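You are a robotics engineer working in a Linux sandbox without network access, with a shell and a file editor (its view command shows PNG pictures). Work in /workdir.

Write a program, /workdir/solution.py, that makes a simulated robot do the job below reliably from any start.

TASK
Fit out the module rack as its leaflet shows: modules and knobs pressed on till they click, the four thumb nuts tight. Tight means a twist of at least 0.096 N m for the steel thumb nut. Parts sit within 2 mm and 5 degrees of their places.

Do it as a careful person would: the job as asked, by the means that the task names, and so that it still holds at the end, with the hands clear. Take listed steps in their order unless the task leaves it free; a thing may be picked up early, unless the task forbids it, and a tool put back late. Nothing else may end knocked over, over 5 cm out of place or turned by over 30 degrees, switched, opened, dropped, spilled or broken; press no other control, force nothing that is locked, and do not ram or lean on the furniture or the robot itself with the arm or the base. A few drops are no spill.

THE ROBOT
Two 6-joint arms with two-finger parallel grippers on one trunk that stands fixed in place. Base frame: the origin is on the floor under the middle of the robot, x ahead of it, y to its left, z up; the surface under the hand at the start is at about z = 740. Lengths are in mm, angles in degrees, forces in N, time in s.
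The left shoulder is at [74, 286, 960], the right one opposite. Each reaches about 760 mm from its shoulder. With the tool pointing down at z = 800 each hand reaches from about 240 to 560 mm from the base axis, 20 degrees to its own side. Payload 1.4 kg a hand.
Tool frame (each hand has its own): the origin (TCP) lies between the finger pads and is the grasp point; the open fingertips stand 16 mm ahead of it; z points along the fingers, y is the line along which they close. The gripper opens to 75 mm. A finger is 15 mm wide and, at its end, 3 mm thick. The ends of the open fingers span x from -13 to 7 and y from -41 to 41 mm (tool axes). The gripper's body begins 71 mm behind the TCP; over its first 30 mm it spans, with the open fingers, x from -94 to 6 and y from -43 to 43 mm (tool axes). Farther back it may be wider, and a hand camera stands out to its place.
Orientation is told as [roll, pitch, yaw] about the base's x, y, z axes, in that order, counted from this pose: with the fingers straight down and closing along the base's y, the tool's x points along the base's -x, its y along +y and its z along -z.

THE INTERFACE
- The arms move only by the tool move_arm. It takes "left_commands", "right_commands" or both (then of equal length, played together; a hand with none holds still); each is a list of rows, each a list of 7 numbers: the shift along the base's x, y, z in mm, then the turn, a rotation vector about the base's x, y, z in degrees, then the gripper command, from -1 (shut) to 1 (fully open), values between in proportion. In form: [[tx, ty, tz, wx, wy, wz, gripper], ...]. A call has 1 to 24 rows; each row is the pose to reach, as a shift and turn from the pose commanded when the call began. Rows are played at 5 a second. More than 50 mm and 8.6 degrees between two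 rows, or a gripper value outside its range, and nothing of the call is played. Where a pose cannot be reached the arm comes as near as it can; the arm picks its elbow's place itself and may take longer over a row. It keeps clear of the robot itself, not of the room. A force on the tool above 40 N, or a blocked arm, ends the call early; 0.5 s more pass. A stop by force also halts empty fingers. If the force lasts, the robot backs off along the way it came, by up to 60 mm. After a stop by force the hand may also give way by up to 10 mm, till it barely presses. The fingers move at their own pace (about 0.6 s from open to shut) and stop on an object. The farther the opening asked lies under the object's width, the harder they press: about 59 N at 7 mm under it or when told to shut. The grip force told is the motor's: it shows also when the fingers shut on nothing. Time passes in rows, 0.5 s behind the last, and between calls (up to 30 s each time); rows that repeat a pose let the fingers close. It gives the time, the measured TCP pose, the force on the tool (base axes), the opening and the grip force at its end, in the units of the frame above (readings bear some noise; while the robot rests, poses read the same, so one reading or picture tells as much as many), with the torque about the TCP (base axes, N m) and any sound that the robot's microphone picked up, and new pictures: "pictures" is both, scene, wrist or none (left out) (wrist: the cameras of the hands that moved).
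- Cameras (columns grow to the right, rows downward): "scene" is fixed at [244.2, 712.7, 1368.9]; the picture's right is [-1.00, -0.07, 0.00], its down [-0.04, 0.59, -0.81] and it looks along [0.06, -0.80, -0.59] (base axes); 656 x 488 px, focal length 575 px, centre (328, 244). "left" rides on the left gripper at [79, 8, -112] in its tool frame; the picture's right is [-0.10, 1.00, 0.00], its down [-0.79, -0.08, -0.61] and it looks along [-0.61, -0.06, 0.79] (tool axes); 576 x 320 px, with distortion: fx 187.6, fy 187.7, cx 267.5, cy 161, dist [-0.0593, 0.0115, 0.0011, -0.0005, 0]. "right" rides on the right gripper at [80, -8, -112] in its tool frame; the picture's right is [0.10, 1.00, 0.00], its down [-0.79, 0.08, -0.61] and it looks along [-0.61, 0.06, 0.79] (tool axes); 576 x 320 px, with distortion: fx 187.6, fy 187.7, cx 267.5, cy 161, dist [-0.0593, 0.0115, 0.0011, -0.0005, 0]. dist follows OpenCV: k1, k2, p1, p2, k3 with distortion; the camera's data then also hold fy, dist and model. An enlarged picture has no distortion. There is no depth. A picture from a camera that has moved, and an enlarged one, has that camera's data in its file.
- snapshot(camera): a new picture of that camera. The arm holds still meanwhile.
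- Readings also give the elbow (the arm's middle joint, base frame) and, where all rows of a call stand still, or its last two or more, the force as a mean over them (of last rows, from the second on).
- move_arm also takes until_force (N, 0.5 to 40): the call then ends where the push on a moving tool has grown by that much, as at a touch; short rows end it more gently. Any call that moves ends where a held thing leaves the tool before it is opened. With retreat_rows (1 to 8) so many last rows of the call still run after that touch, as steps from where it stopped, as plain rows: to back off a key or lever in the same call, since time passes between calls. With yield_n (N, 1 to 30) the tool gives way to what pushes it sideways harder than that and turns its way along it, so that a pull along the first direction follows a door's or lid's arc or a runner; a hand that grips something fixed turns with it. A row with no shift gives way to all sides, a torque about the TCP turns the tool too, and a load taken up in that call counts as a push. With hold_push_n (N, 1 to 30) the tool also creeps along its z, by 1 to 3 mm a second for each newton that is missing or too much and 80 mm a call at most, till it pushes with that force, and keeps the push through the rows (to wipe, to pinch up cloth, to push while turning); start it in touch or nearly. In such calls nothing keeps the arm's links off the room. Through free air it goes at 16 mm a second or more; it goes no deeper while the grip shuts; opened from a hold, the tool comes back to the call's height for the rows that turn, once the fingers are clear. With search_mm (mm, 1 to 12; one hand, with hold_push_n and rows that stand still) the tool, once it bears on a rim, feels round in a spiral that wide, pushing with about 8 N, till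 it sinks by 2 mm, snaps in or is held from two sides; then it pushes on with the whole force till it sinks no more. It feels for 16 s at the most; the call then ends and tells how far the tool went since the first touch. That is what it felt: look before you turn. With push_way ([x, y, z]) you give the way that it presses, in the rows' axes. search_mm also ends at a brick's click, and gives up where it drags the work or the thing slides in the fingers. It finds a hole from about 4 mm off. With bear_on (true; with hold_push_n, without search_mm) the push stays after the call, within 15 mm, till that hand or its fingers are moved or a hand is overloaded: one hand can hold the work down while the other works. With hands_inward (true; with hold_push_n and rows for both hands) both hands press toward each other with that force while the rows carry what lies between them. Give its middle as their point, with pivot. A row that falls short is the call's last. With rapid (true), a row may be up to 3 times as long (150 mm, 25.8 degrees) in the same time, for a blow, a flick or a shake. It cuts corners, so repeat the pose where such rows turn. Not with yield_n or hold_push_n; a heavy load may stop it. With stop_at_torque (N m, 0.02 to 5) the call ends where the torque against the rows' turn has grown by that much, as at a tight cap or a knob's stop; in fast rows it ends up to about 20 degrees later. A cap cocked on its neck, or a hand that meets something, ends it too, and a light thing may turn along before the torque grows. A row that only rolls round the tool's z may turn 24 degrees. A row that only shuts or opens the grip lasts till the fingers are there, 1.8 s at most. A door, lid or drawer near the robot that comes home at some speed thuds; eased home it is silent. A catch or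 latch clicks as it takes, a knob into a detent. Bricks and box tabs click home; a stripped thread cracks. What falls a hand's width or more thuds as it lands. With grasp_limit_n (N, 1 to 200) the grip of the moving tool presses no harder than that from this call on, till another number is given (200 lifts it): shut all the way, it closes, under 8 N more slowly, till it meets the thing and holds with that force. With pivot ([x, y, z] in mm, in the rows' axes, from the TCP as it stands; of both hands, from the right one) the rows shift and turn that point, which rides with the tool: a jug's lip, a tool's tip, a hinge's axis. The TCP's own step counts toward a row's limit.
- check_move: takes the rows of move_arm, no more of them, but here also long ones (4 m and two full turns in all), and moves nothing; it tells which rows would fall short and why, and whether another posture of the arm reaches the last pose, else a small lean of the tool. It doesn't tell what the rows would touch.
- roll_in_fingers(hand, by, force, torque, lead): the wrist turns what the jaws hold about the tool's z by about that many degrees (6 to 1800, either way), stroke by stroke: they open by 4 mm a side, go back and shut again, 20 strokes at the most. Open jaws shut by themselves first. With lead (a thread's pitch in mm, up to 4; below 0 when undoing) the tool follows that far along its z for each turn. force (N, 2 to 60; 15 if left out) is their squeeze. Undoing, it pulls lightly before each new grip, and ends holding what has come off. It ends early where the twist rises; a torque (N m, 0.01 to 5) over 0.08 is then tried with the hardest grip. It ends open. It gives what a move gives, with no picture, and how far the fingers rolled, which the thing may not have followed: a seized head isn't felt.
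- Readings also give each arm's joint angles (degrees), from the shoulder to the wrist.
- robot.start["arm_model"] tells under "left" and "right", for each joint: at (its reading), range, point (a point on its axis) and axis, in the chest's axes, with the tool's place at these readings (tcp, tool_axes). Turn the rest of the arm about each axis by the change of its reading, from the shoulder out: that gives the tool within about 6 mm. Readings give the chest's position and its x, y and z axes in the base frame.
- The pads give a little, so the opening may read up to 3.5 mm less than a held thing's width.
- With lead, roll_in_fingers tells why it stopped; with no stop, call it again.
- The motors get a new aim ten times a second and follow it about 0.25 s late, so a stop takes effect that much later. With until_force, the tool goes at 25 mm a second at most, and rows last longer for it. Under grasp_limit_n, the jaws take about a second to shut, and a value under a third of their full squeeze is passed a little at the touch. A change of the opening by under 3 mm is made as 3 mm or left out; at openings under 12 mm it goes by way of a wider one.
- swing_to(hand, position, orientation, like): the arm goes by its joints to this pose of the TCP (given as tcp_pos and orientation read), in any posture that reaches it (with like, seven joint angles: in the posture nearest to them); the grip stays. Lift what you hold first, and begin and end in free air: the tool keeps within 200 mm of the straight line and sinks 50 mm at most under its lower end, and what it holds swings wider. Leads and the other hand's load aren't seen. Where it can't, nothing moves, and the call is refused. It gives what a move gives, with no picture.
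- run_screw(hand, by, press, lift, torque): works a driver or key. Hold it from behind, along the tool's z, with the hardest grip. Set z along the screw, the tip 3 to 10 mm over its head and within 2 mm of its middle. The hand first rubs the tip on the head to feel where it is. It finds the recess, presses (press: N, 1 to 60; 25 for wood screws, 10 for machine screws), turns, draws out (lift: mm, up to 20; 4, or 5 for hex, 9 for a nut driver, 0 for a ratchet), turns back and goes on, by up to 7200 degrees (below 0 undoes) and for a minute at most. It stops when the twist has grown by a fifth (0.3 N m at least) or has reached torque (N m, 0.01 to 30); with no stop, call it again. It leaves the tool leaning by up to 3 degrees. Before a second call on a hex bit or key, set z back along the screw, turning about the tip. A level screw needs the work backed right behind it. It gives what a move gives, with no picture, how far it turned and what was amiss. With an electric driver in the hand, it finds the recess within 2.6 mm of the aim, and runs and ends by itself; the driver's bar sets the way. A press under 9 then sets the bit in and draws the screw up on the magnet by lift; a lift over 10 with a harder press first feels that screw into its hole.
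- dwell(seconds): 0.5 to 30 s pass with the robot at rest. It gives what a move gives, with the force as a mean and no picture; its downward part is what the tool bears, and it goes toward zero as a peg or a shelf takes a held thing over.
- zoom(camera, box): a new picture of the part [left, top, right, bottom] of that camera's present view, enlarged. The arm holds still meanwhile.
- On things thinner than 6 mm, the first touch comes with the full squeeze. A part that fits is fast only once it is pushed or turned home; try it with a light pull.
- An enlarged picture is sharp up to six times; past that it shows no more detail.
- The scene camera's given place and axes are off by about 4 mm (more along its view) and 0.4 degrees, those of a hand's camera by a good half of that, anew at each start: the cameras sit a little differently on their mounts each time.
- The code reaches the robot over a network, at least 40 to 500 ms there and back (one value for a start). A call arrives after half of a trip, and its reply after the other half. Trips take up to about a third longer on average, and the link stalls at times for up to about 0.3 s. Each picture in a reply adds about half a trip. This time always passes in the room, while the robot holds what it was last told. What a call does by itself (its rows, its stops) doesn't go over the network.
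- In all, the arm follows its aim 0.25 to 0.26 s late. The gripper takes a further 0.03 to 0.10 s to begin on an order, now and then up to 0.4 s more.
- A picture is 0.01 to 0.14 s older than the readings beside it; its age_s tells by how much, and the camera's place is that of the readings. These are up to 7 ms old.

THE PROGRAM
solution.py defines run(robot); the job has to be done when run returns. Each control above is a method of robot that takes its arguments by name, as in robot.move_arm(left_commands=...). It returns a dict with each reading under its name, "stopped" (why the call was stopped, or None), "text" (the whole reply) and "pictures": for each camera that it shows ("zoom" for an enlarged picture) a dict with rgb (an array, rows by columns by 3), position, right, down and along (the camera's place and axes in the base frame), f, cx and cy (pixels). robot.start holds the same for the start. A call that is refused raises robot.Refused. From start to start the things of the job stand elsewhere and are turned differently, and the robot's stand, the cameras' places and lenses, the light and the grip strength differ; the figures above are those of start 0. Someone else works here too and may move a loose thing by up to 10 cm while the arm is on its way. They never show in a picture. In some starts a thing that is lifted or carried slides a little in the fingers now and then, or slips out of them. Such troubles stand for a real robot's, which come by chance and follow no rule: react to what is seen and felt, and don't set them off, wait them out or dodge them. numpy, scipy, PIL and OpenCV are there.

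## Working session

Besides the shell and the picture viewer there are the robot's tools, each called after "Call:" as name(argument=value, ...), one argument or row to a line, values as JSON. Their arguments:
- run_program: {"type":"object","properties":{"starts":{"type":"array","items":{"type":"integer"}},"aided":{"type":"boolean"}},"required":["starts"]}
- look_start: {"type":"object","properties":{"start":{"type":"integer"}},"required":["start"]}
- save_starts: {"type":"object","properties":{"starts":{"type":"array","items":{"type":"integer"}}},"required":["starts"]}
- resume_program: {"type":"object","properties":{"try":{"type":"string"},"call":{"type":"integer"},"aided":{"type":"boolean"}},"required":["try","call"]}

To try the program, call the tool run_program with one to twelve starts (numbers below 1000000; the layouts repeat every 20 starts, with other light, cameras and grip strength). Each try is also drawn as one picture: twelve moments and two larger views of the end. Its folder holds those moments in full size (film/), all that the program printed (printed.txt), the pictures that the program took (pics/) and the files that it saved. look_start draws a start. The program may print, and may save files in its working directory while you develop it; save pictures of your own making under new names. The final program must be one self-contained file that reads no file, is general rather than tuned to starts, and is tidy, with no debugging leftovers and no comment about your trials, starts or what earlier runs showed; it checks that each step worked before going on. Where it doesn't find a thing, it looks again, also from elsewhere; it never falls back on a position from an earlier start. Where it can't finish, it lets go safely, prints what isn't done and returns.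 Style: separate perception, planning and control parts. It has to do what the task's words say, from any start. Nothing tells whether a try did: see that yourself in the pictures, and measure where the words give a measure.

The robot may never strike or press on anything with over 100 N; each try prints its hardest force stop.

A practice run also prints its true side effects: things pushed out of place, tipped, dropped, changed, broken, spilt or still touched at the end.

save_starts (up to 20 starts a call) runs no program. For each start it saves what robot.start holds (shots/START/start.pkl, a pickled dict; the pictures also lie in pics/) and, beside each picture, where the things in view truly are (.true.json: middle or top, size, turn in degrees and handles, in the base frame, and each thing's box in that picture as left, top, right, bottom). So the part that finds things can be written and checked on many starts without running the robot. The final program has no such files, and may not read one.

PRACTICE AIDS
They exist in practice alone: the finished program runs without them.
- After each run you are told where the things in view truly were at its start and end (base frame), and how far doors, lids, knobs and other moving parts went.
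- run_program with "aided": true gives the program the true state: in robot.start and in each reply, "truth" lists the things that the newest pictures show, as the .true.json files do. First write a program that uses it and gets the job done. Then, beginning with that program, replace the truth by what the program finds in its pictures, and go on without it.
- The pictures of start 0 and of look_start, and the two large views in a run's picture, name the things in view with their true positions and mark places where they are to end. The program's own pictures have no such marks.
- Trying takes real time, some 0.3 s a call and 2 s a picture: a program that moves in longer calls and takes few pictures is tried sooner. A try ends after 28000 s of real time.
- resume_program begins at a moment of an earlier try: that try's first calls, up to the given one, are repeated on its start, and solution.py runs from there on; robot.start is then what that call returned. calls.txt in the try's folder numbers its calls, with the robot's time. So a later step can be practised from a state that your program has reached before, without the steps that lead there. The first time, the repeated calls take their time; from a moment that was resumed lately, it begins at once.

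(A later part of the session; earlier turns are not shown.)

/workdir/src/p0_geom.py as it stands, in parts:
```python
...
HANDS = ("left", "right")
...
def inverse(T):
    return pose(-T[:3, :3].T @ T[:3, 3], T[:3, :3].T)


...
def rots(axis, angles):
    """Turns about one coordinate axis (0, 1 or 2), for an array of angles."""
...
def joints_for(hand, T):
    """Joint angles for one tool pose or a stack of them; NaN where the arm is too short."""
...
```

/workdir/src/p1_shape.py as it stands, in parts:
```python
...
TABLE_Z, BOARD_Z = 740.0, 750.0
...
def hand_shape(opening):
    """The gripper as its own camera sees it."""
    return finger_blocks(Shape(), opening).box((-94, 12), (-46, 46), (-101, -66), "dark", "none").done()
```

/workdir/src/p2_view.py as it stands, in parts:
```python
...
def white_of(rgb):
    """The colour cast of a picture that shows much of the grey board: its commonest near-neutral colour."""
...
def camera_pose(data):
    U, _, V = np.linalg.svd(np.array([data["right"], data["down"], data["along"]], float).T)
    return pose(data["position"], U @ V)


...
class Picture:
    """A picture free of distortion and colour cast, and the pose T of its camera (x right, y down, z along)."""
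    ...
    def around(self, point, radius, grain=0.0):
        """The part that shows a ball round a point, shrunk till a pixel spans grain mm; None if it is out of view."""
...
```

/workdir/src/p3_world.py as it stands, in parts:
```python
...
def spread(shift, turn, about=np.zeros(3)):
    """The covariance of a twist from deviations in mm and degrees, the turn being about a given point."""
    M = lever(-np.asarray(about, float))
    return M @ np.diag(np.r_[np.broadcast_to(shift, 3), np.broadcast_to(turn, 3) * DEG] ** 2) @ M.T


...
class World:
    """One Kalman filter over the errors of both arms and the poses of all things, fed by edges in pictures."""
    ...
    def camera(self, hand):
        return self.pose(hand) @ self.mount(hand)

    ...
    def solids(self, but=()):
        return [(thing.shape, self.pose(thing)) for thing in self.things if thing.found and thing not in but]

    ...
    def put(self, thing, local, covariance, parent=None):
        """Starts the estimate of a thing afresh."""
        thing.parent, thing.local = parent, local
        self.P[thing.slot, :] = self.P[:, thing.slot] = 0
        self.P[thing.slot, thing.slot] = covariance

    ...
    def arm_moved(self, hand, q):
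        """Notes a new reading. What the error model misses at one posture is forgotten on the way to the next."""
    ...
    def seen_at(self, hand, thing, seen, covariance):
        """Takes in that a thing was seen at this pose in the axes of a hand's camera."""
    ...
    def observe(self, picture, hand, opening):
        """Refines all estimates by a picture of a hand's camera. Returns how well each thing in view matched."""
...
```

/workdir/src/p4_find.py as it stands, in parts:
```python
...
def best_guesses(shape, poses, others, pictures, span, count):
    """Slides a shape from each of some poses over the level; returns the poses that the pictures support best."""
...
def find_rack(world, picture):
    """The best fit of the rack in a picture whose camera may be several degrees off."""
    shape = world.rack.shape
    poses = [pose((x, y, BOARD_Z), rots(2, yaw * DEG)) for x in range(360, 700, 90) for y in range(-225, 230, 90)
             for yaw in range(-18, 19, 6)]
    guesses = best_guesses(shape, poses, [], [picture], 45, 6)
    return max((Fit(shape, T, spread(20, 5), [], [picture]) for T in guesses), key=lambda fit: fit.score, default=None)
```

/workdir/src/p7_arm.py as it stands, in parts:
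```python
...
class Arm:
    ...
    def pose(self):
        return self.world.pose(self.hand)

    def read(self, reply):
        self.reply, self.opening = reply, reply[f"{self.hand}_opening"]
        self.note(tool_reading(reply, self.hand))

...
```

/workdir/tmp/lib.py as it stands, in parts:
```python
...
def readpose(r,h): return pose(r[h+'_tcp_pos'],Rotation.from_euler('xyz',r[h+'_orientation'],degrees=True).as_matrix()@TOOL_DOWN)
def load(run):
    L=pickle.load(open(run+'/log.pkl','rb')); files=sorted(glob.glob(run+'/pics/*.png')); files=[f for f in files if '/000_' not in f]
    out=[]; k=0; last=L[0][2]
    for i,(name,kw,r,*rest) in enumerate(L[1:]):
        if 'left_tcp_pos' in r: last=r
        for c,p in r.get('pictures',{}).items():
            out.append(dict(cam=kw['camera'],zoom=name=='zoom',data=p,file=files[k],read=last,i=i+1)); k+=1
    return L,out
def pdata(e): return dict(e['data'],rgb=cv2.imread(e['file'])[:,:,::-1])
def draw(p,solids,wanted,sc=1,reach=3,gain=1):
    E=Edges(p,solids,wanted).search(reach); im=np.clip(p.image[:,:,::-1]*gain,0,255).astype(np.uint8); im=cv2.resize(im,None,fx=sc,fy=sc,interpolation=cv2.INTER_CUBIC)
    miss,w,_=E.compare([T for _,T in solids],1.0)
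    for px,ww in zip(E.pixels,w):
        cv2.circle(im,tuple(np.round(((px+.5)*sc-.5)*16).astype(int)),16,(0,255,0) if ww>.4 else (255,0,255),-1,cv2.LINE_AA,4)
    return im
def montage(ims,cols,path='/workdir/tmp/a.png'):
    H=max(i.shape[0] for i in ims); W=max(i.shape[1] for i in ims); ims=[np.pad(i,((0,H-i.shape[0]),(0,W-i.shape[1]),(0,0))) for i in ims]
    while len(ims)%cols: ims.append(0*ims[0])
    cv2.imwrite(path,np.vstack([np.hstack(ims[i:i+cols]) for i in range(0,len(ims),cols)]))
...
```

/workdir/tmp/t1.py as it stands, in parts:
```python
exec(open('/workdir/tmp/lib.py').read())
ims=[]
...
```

Call:
run_program(
  starts=[0,12],
  aided=true,
)

```text
start 0: the program ran to its end; ended at 92 s after 41 calls; force stops 0; side effects: none; picture: runs/007_start0/film.png
truly, at the start (base frame, mm): red module middle [383.0, -290.0, 770.0], turned -109.0 degrees; large red knob middle [284.0, -206.0, 758.0], turned -75.0 degrees; small red knob middle [214.0, 119.0, 758.0], turned 132.0 degrees; steel thumb nut middle [256.0, 156.0, 756.0], turned -63.0 degrees; blue module middle [421.0, 140.0, 786.0], turned -90.0 degrees; large blue knob middle [297.0, 147.0, 758.0], turned 65.0 degrees; small blue knob middle [283.0, -324.0, 758.0], turned 140.0 degrees; steel thumb nut middle [253.0, 78.0, 756.0], turned -112.0 degrees; yellow module middle [421.0, -200.0, 786.0], turned -90.0 degrees; large yellow knob middle [288.0, -104.0, 758.0], turned 164.0 degrees; small yellow knob middle [291.0, -27.0, 758.0], turned -56.0 degrees; steel thumb nut middle [235.0, -85.0, 756.0], turned -152.0 degrees; green module middle [455.0, 242.0, 770.0], turned -28.0 degrees; large green knob middle [282.0, -271.0, 758.0], turned 132.0 degrees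; small green knob middle [170.0, 267.0, 748.0], turned 85.0 degrees; steel thumb nut middle [226.0, -209.0, 756.0], turned 110.0 degrees
truly, at the end (base frame, mm): red module middle [383.0, -290.0, 770.0], turned -109.0 degrees; large red knob middle [284.0, -206.0, 758.0], turned -75.0 degrees; small red knob middle [214.0, 119.0, 758.0], turned 132.0 degrees; steel thumb nut middle [256.0, 156.0, 756.0], turned -63.0 degrees; blue module middle [421.0, 140.0, 786.0], turned -90.0 degrees; large blue knob middle [297.0, 147.0, 758.0], turned 65.0 degrees; small blue knob middle [283.0, -324.0, 758.0], turned 140.0 degrees; steel thumb nut middle [253.0, 78.0, 756.0], turned -112.0 degrees; yellow module middle [421.0, -200.0, 786.0], turned -90.0 degrees; large yellow knob middle [288.0, -104.0, 758.0], turned 164.0 degrees; small yellow knob middle [291.0, -27.0, 758.0], turned -56.0 degrees; steel thumb nut middle [235.0, -85.0, 756.0], turned -152.0 degrees; green module middle [455.0, 242.0, 770.0], turned -28.0 degrees; large green knob middle [282.0, -271.0, 758.0], turned 132.0 degrees; small green knob middle [170.0, 267.0, 748.0], turned 85.0 degrees; steel thumb nut middle [226.0, -209.0, 756.0], turned 110.0 degrees
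left rack 0.6284127234158583 [400.81 -30.81 744.71]
dict_values([np.float64(0.6832699323520013)])
dict_values([np.float64(0.6549607498247598), np.float64(0.5831071193053836)])
l 1140 [ 364.92  244.5  1034.59] need 0.85 [0.72] [ 5.9  -0.08 -3.33 -1.05  1.38 -0.36] miss 5.7
l 1140 [149.51 216.68 944.23] need 0.75 [0.81 0.44] [ 0.89  0.66 -3.17  0.04  0.01  0.14] miss 2.6
l 1140 [ 352.42  273.14 1027.9 ] need 0.68 [0.59 0.71] [-2.09 -2.06 -0.19 -0.25  0.23  0.11] miss 3.4
l 1140 [ 376.46  155.85 1021.73] need 0.64 [0.76 0.67] [ 0.98  0.71  0.06 -0.22 -0.19  0.38] miss 2.7
l 1140 [264.34  86.48 991.44] need 0.58 [0.85] [ 1.4  -0.72 -1.12  0.25 -0.24  0.2 ] miss 2.0
l 1140 [ 364.92  244.5  1034.59] need 0.55 [0.72] [ 0.68  0.38  0.65 -0.05  0.21 -0.31] miss 2.0
l 1140 [431.71 165.59 984.16] need 0.53 [0.76 0.86] [-0.2   1.32 -0.46  0.01  0.23  0.28] miss 2.4
right rack 0.6036976697220412 [403.74 -35.99 741.67]
dict_values([np.float64(0.657774512992833), np.float64(0.6319865112155194)])
dict_values([np.float64(0.6479982769685009), np.float64(0.5291362859007337)])
r 1372 [ 233.93 -366.    968.99] need 0.37 [0.32 0.8 ] [ 0.21  2.04 -2.23  0.84  0.34 -0.13] miss 3.7
r 1372 [ 418.68 -245.19  975.38] need 0.27 [0.84 0.78] [ 1.79 -0.14  0.31 -0.11 -0.39 -0.29] miss 2.9
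r 1372 [ 345.04 -350.78 1032.49] need 0.21 [0.76] [ 0.31 -1.75 -2.27  0.2   0.62  0.32] miss 4.3
r 1372 [ 244.55 -218.58 1045.2 ] need 0.16 [0.57 0.84] [-0.71 -0.21  0.02  0.15 -0.38 -0.04] miss 2.1
r 1372 [ 450.68 -332.87  945.91] need 0.13 [0.53 0.85] [-1.38  0.04 -0.71  0.27  0.45 -0.05] miss 1.7
r 1372 [ 345.04 -350.78 1032.49] need 0.11 [0.78] [ 0.06 -0.86 -0.1   0.17 -0.01  0.06] miss 1.2
r 1372 [146.69 -54.18 941.02] need 0.09 [0.84] [ 0.99 -0.94 -0.9  -0.2   0.12 -0.09] miss 2.9
rack [413.25 -30.45 750.    -0.     0.02  -0.43] board [-59.93  -0.43  -0.03   0.01  -0.04   0.02] cpu 8.370063644

start 12: the program ran to its end; ended at 96 s after 41 calls; force stops 0; side effects: none; picture: runs/007_start12/film.png
truly, at the start (base frame, mm): red module middle [601.0, -302.0, 770.0], turned 74.0 degrees; large red knob middle [310.0, -28.0, 758.0], turned -176.0 degrees; small red knob middle [403.0, 15.0, 758.0], turned 175.0 degrees; steel thumb nut middle [351.0, -10.0, 756.0], turned 161.0 degrees; blue module middle [521.0, 140.0, 786.0], turned -90.0 degrees; large blue knob middle [350.0, 105.0, 758.0], turned 138.0 degrees; small blue knob middle [452.0, -296.0, 758.0], turned 149.0 degrees; steel thumb nut middle [614.0, 47.0, 756.0], turned -123.0 degrees; yellow module middle [538.0, -166.0, 770.0], turned -83.0 degrees; small yellow knob middle [314.0, 59.0, 758.0], turned -62.0 degrees; steel thumb nut middle [380.0, -226.0, 756.0], turned -97.0 degrees; green module middle [525.0, 250.0, 770.0], turned 151.0 degrees; large green knob middle [399.0, -268.0, 758.0], turned 125.0 degrees; small green knob middle [374.0, 184.0, 758.0], turned -103.0 degrees; steel thumb nut middle [427.0, 108.0, 756.0], turned 7.0 degrees; grey project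 board middle [451.0, -30.0, 745.0], turned -90.0 degrees
truly, at the end (base frame, mm): red module middle [601.0, -302.0, 770.0], turned 74.0 degrees; large red knob middle [310.0, -28.0, 758.0], turned -176.0 degrees; small red knob middle [403.0, 15.0, 758.0], turned 175.0 degrees; steel thumb nut middle [351.0, -10.0, 756.0], turned 161.0 degrees; blue module middle [521.0, 140.0, 786.0], turned -90.0 degrees; large blue knob middle [350.0, 105.0, 758.0], turned 138.0 degrees; small blue knob middle [452.0, -296.0, 758.0], turned 149.0 degrees; steel thumb nut middle [614.0, 47.0, 756.0], turned -123.0 degrees; yellow module middle [538.0, -166.0, 770.0], turned -83.0 degrees; large yellow knob middle [615.0, -51.0, 758.0], turned 16.0 degrees; small yellow knob middle [314.0, 59.0, 758.0], turned -62.0 degrees; steel thumb nut middle [380.0, -226.0, 756.0], turned -97.0 degrees; green module middle [525.0, 250.0, 770.0], turned 151.0 degrees; large green knob middle [399.0, -268.0, 758.0], turned 125.0 degrees; small green knob middle [374.0, 184.0, 758.0], turned -103.0 degrees; steel thumb nut middle [427.0, 108.0, 756.0], turned 7.0 degrees
left rack 0.6635825721643946 [492.39 -24.57 738.73]
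dict_values([np.float64(0.6978494070843064)])
dict_values([np.float64(0.6921357748305798), np.float64(0.6547639178694827)])
l 925 [ 461.14  247.88 1034.61] need 0.86 [0.74] [-1.62 -1.   -0.74  0.34  0.48 -0.29] miss 3.5
l 925 [198.27 171.42 973.47] need 0.75 [0.63 0.58] [ 3.18  0.16 -1.58  0.04  0.15  0.66] miss 3.9
l 925 [394.68 216.79 932.91] need 0.68 [0.86 0.52] [ 1.88 -2.77  1.68 -0.36 -0.26  0.13] miss 3.1
l 925 [201.79  -0.25 932.54] need 0.61 [0.84 0.69] [ 1.53  2.37 -1.23  0.46 -0.28  0.02] miss 3.7
l 925 [534.12 220.8  998.99] need 0.58 [0.78 0.78] [-1.69 -3.04 -2.69 -0.42  0.32  0.1 ] miss 3.8
l 925 [259.47 232.88 985.34] need 0.56 [0.75] [ 2.39  0.28  0.93  0.02 -0.37  0.47] miss 4.4
l 925 [406.02 267.23 950.06] need 0.54 [0.65 0.49] [ 0.21  0.35 -0.12  0.05 -0.08  0.08] miss 2.5
right rack 0.6640941413059969 [508.59 -34.08 744.7 ]
dict_values([np.float64(0.7070943733399457), np.float64(0.6427361580194265)])
dict_values([np.float64(0.7297730832451845), np.float64(0.5541094689768671)])
r 1208 [ 333.39 -365.4   969.05] need 0.39 [0.64] [ 1.96 -0.58  1.89  0.07 -0.07  0.07] miss 7.1
r 1208 [ 444.5  -350.19 1032.55] need 0.30 [0.74] [-0.56 -0.56  1.06  1.38 -0.09 -0.05] miss 2.4
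r 1208 [ 550.14 -332.28  945.97] need 0.23 [0.42 0.75] [ -0.13 -10.06  -2.37   0.64  -0.33  -0.27] miss 6.4
r 1208 [ 414.74 -367.44 1062.18] need 0.19 [0.71] [ 1.58  1.11 -0.24 -0.07  0.12  0.31] miss 3.2
r 1208 [ 194.05 -212.41  909.32] need 0.15 [0.68 0.34] [ 2.01  0.94  1.19  0.16  0.12 -0.17] miss 3.6
r 1208 [ 463.06 -306.3   935.56] need 0.13 [0.29 0.44] [ 0.56  0.56  0.37 -0.   -0.07  0.09] miss 1.0
r 1208 [ 199.57 -186.13  935.07] need 0.11 [0.8  0.64] [ 0.69 -0.26  0.39 -0.02  0.26 -0.  ] miss 2.5
rack [512.1  -30.67 750.07  -0.03   0.03  -0.82] board [-59.96  -0.43  -0.17   0.06  -0.04   0.15] cpu 8.526057911
```

```bash
cd /workdir; export OPENBLAS_NUM_THREADS=1; cat >> tmp/lib.py <<'E'
class Replay:
    """feeds logged pictures to a fresh World"""
    def __init__(s,run):
        s.L,s.P=load(run); st=s.L[0][2]
        s.world=World({h:inverse(readpose(st,h))@camera_pose(st['pictures'][h]) for h in HANDS}); s.white={}; s.at=0
    def pictures(s):
        for e in s.P:
            h=e['cam']
            if h=='scene': continue
            for name,kw,r,_ in s.L[s.at:e['i']]:
                for k in HANDS:
                    if k+'_tcp_pos' in r:
                        q=joints_for(k,readpose(r,k))
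                        if np.isfinite(q).all(): s.world.arm_moved(k,q)
            s.at=e['i']; d=pdata(e)
            if h not in s.white: s.white[h]=white_of(d['rgb'])
            s.world.arm_moved(h,joints_for(h,camera_pose(d)@inverse(s.world.mounts[h])))
            p=Picture(d,s.white[h]); op=e['read'][h+'_opening']; p.T=s.world.camera(h); p.hand=(hand_shape(op),s.world.pose(h))
            yield e,h,op,p
E
cat > tmp/t2.py <<'E'
exec(open('/workdir/tmp/lib.py').read())
R=Replay(sys.argv[1]); world=R.world; ims=[]
for e,h,op,p in R.pictures():
    if not e['zoom']:
        fit=find_rack(world,p)
        if not world.rack.found: world.put(world.rack, pose((*fit.T[:2,3], BOARD_Z), rots(2, np.arctan2(fit.T[1,0],fit.T[0,0]))), spread((60,60,0.1),(0.05,0.05,10)))
        world.seen_at(h, world.rack, inverse(p.T)@fit.T, 4*fit.covariance+spread(1,.3))
    world.observe(p,h,op)
    if not world.board.found: world.put(world.board, best_guesses(world.board.shape,[world.pose(world.rack)@pose((-60,0,0))],world.solids(),[p],50,1)[0], spread((5,5,.1),(.05,.05,1)))
    ims.append(draw(p,world.solids()+[p.hand],[0,1,2]))
montage(ims[2:9]+ims[10:],3)
E
python3 tmp/t2.py runs/007_start12
```

```text
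(no output)
```

View /workdir/tmp/a.png

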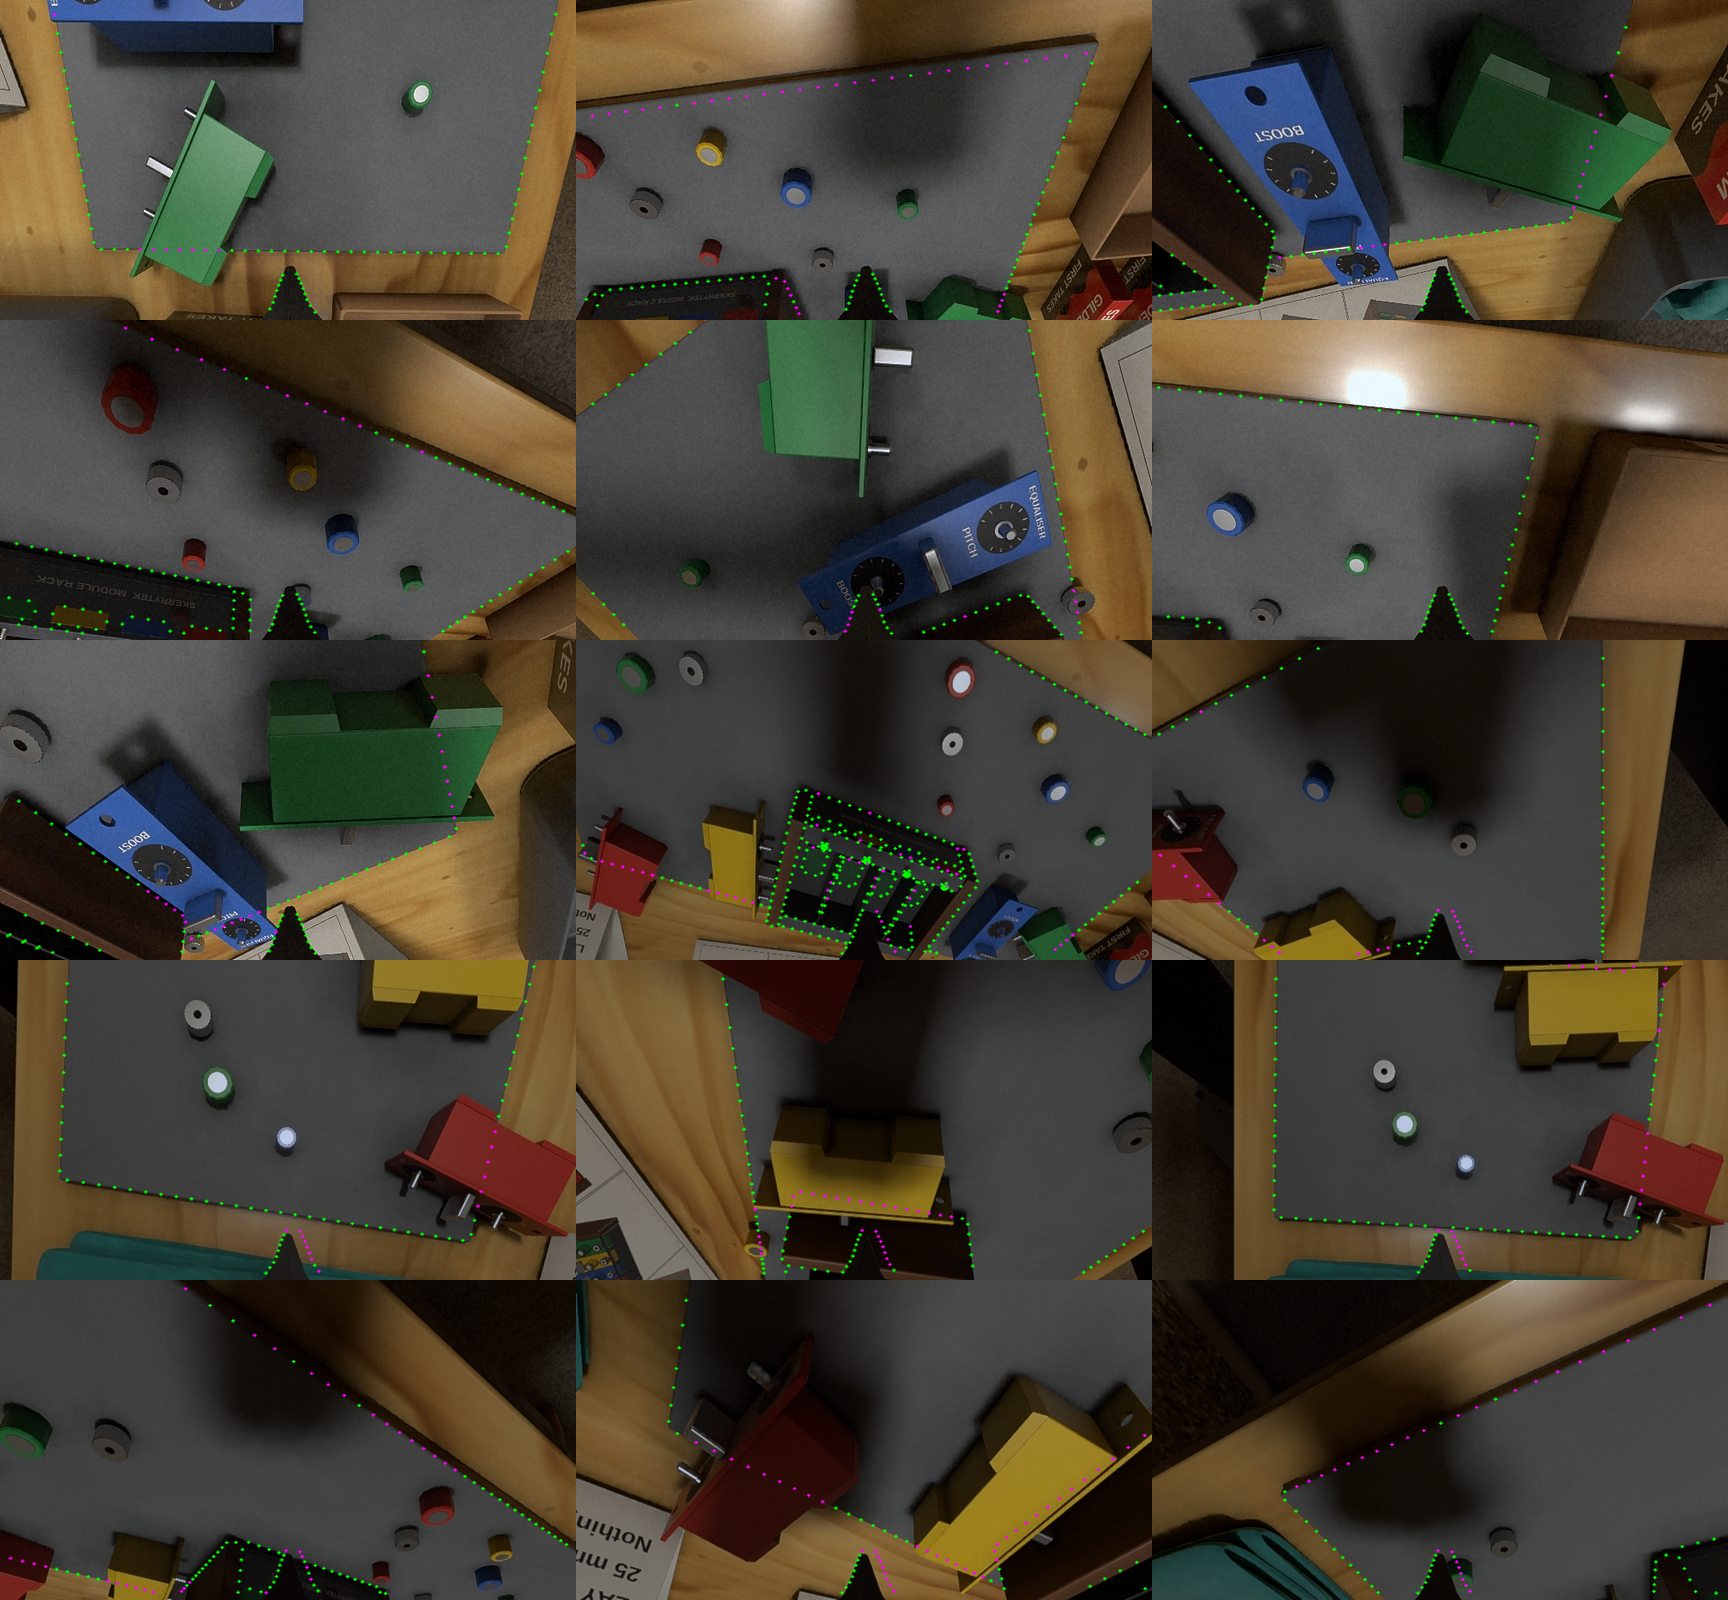

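```bash
cd /workdir; export OPENBLAS_NUM_THREADS=1; cat > tmp/t3.py <<'E'
exec(open('/workdir/tmp/lib.py').read())
R=Replay(sys.argv[1]); world=R.world; ims=[]
print([(e['cam'][0],e['read'][e['cam']+'_opening']) for e in R.P])
for e,h,op,p in R.pictures():
    if e['zoom'] and len(ims)<12 and e['i']%3==0 or not e['zoom']:
        q=p.around(p.hand[1][:3,3]+p.hand[1][:3,2]*5,14); ims.append(draw(q,[p.hand],[0],sc=3 if e['zoom'] else 5,gain=2))
montage(ims,4)
E
python3 tmp/t3.py runs/007_start12
```

```text
[('l', 0.0), ('l', 0.0), ('l', 0.0), ('l', 0.0), ('l', 0.0), ('l', 0.0), ('l', 0.0), ('l', 0.0), ('l', 0.0), ('r', 0.0), ('r', 0.0), ('r', 0.0), ('r', 0.0), ('r', 0.0), ('r', 0.0), ('r', 0.0), ('r', 0.0), ('r', 0.0)]
```

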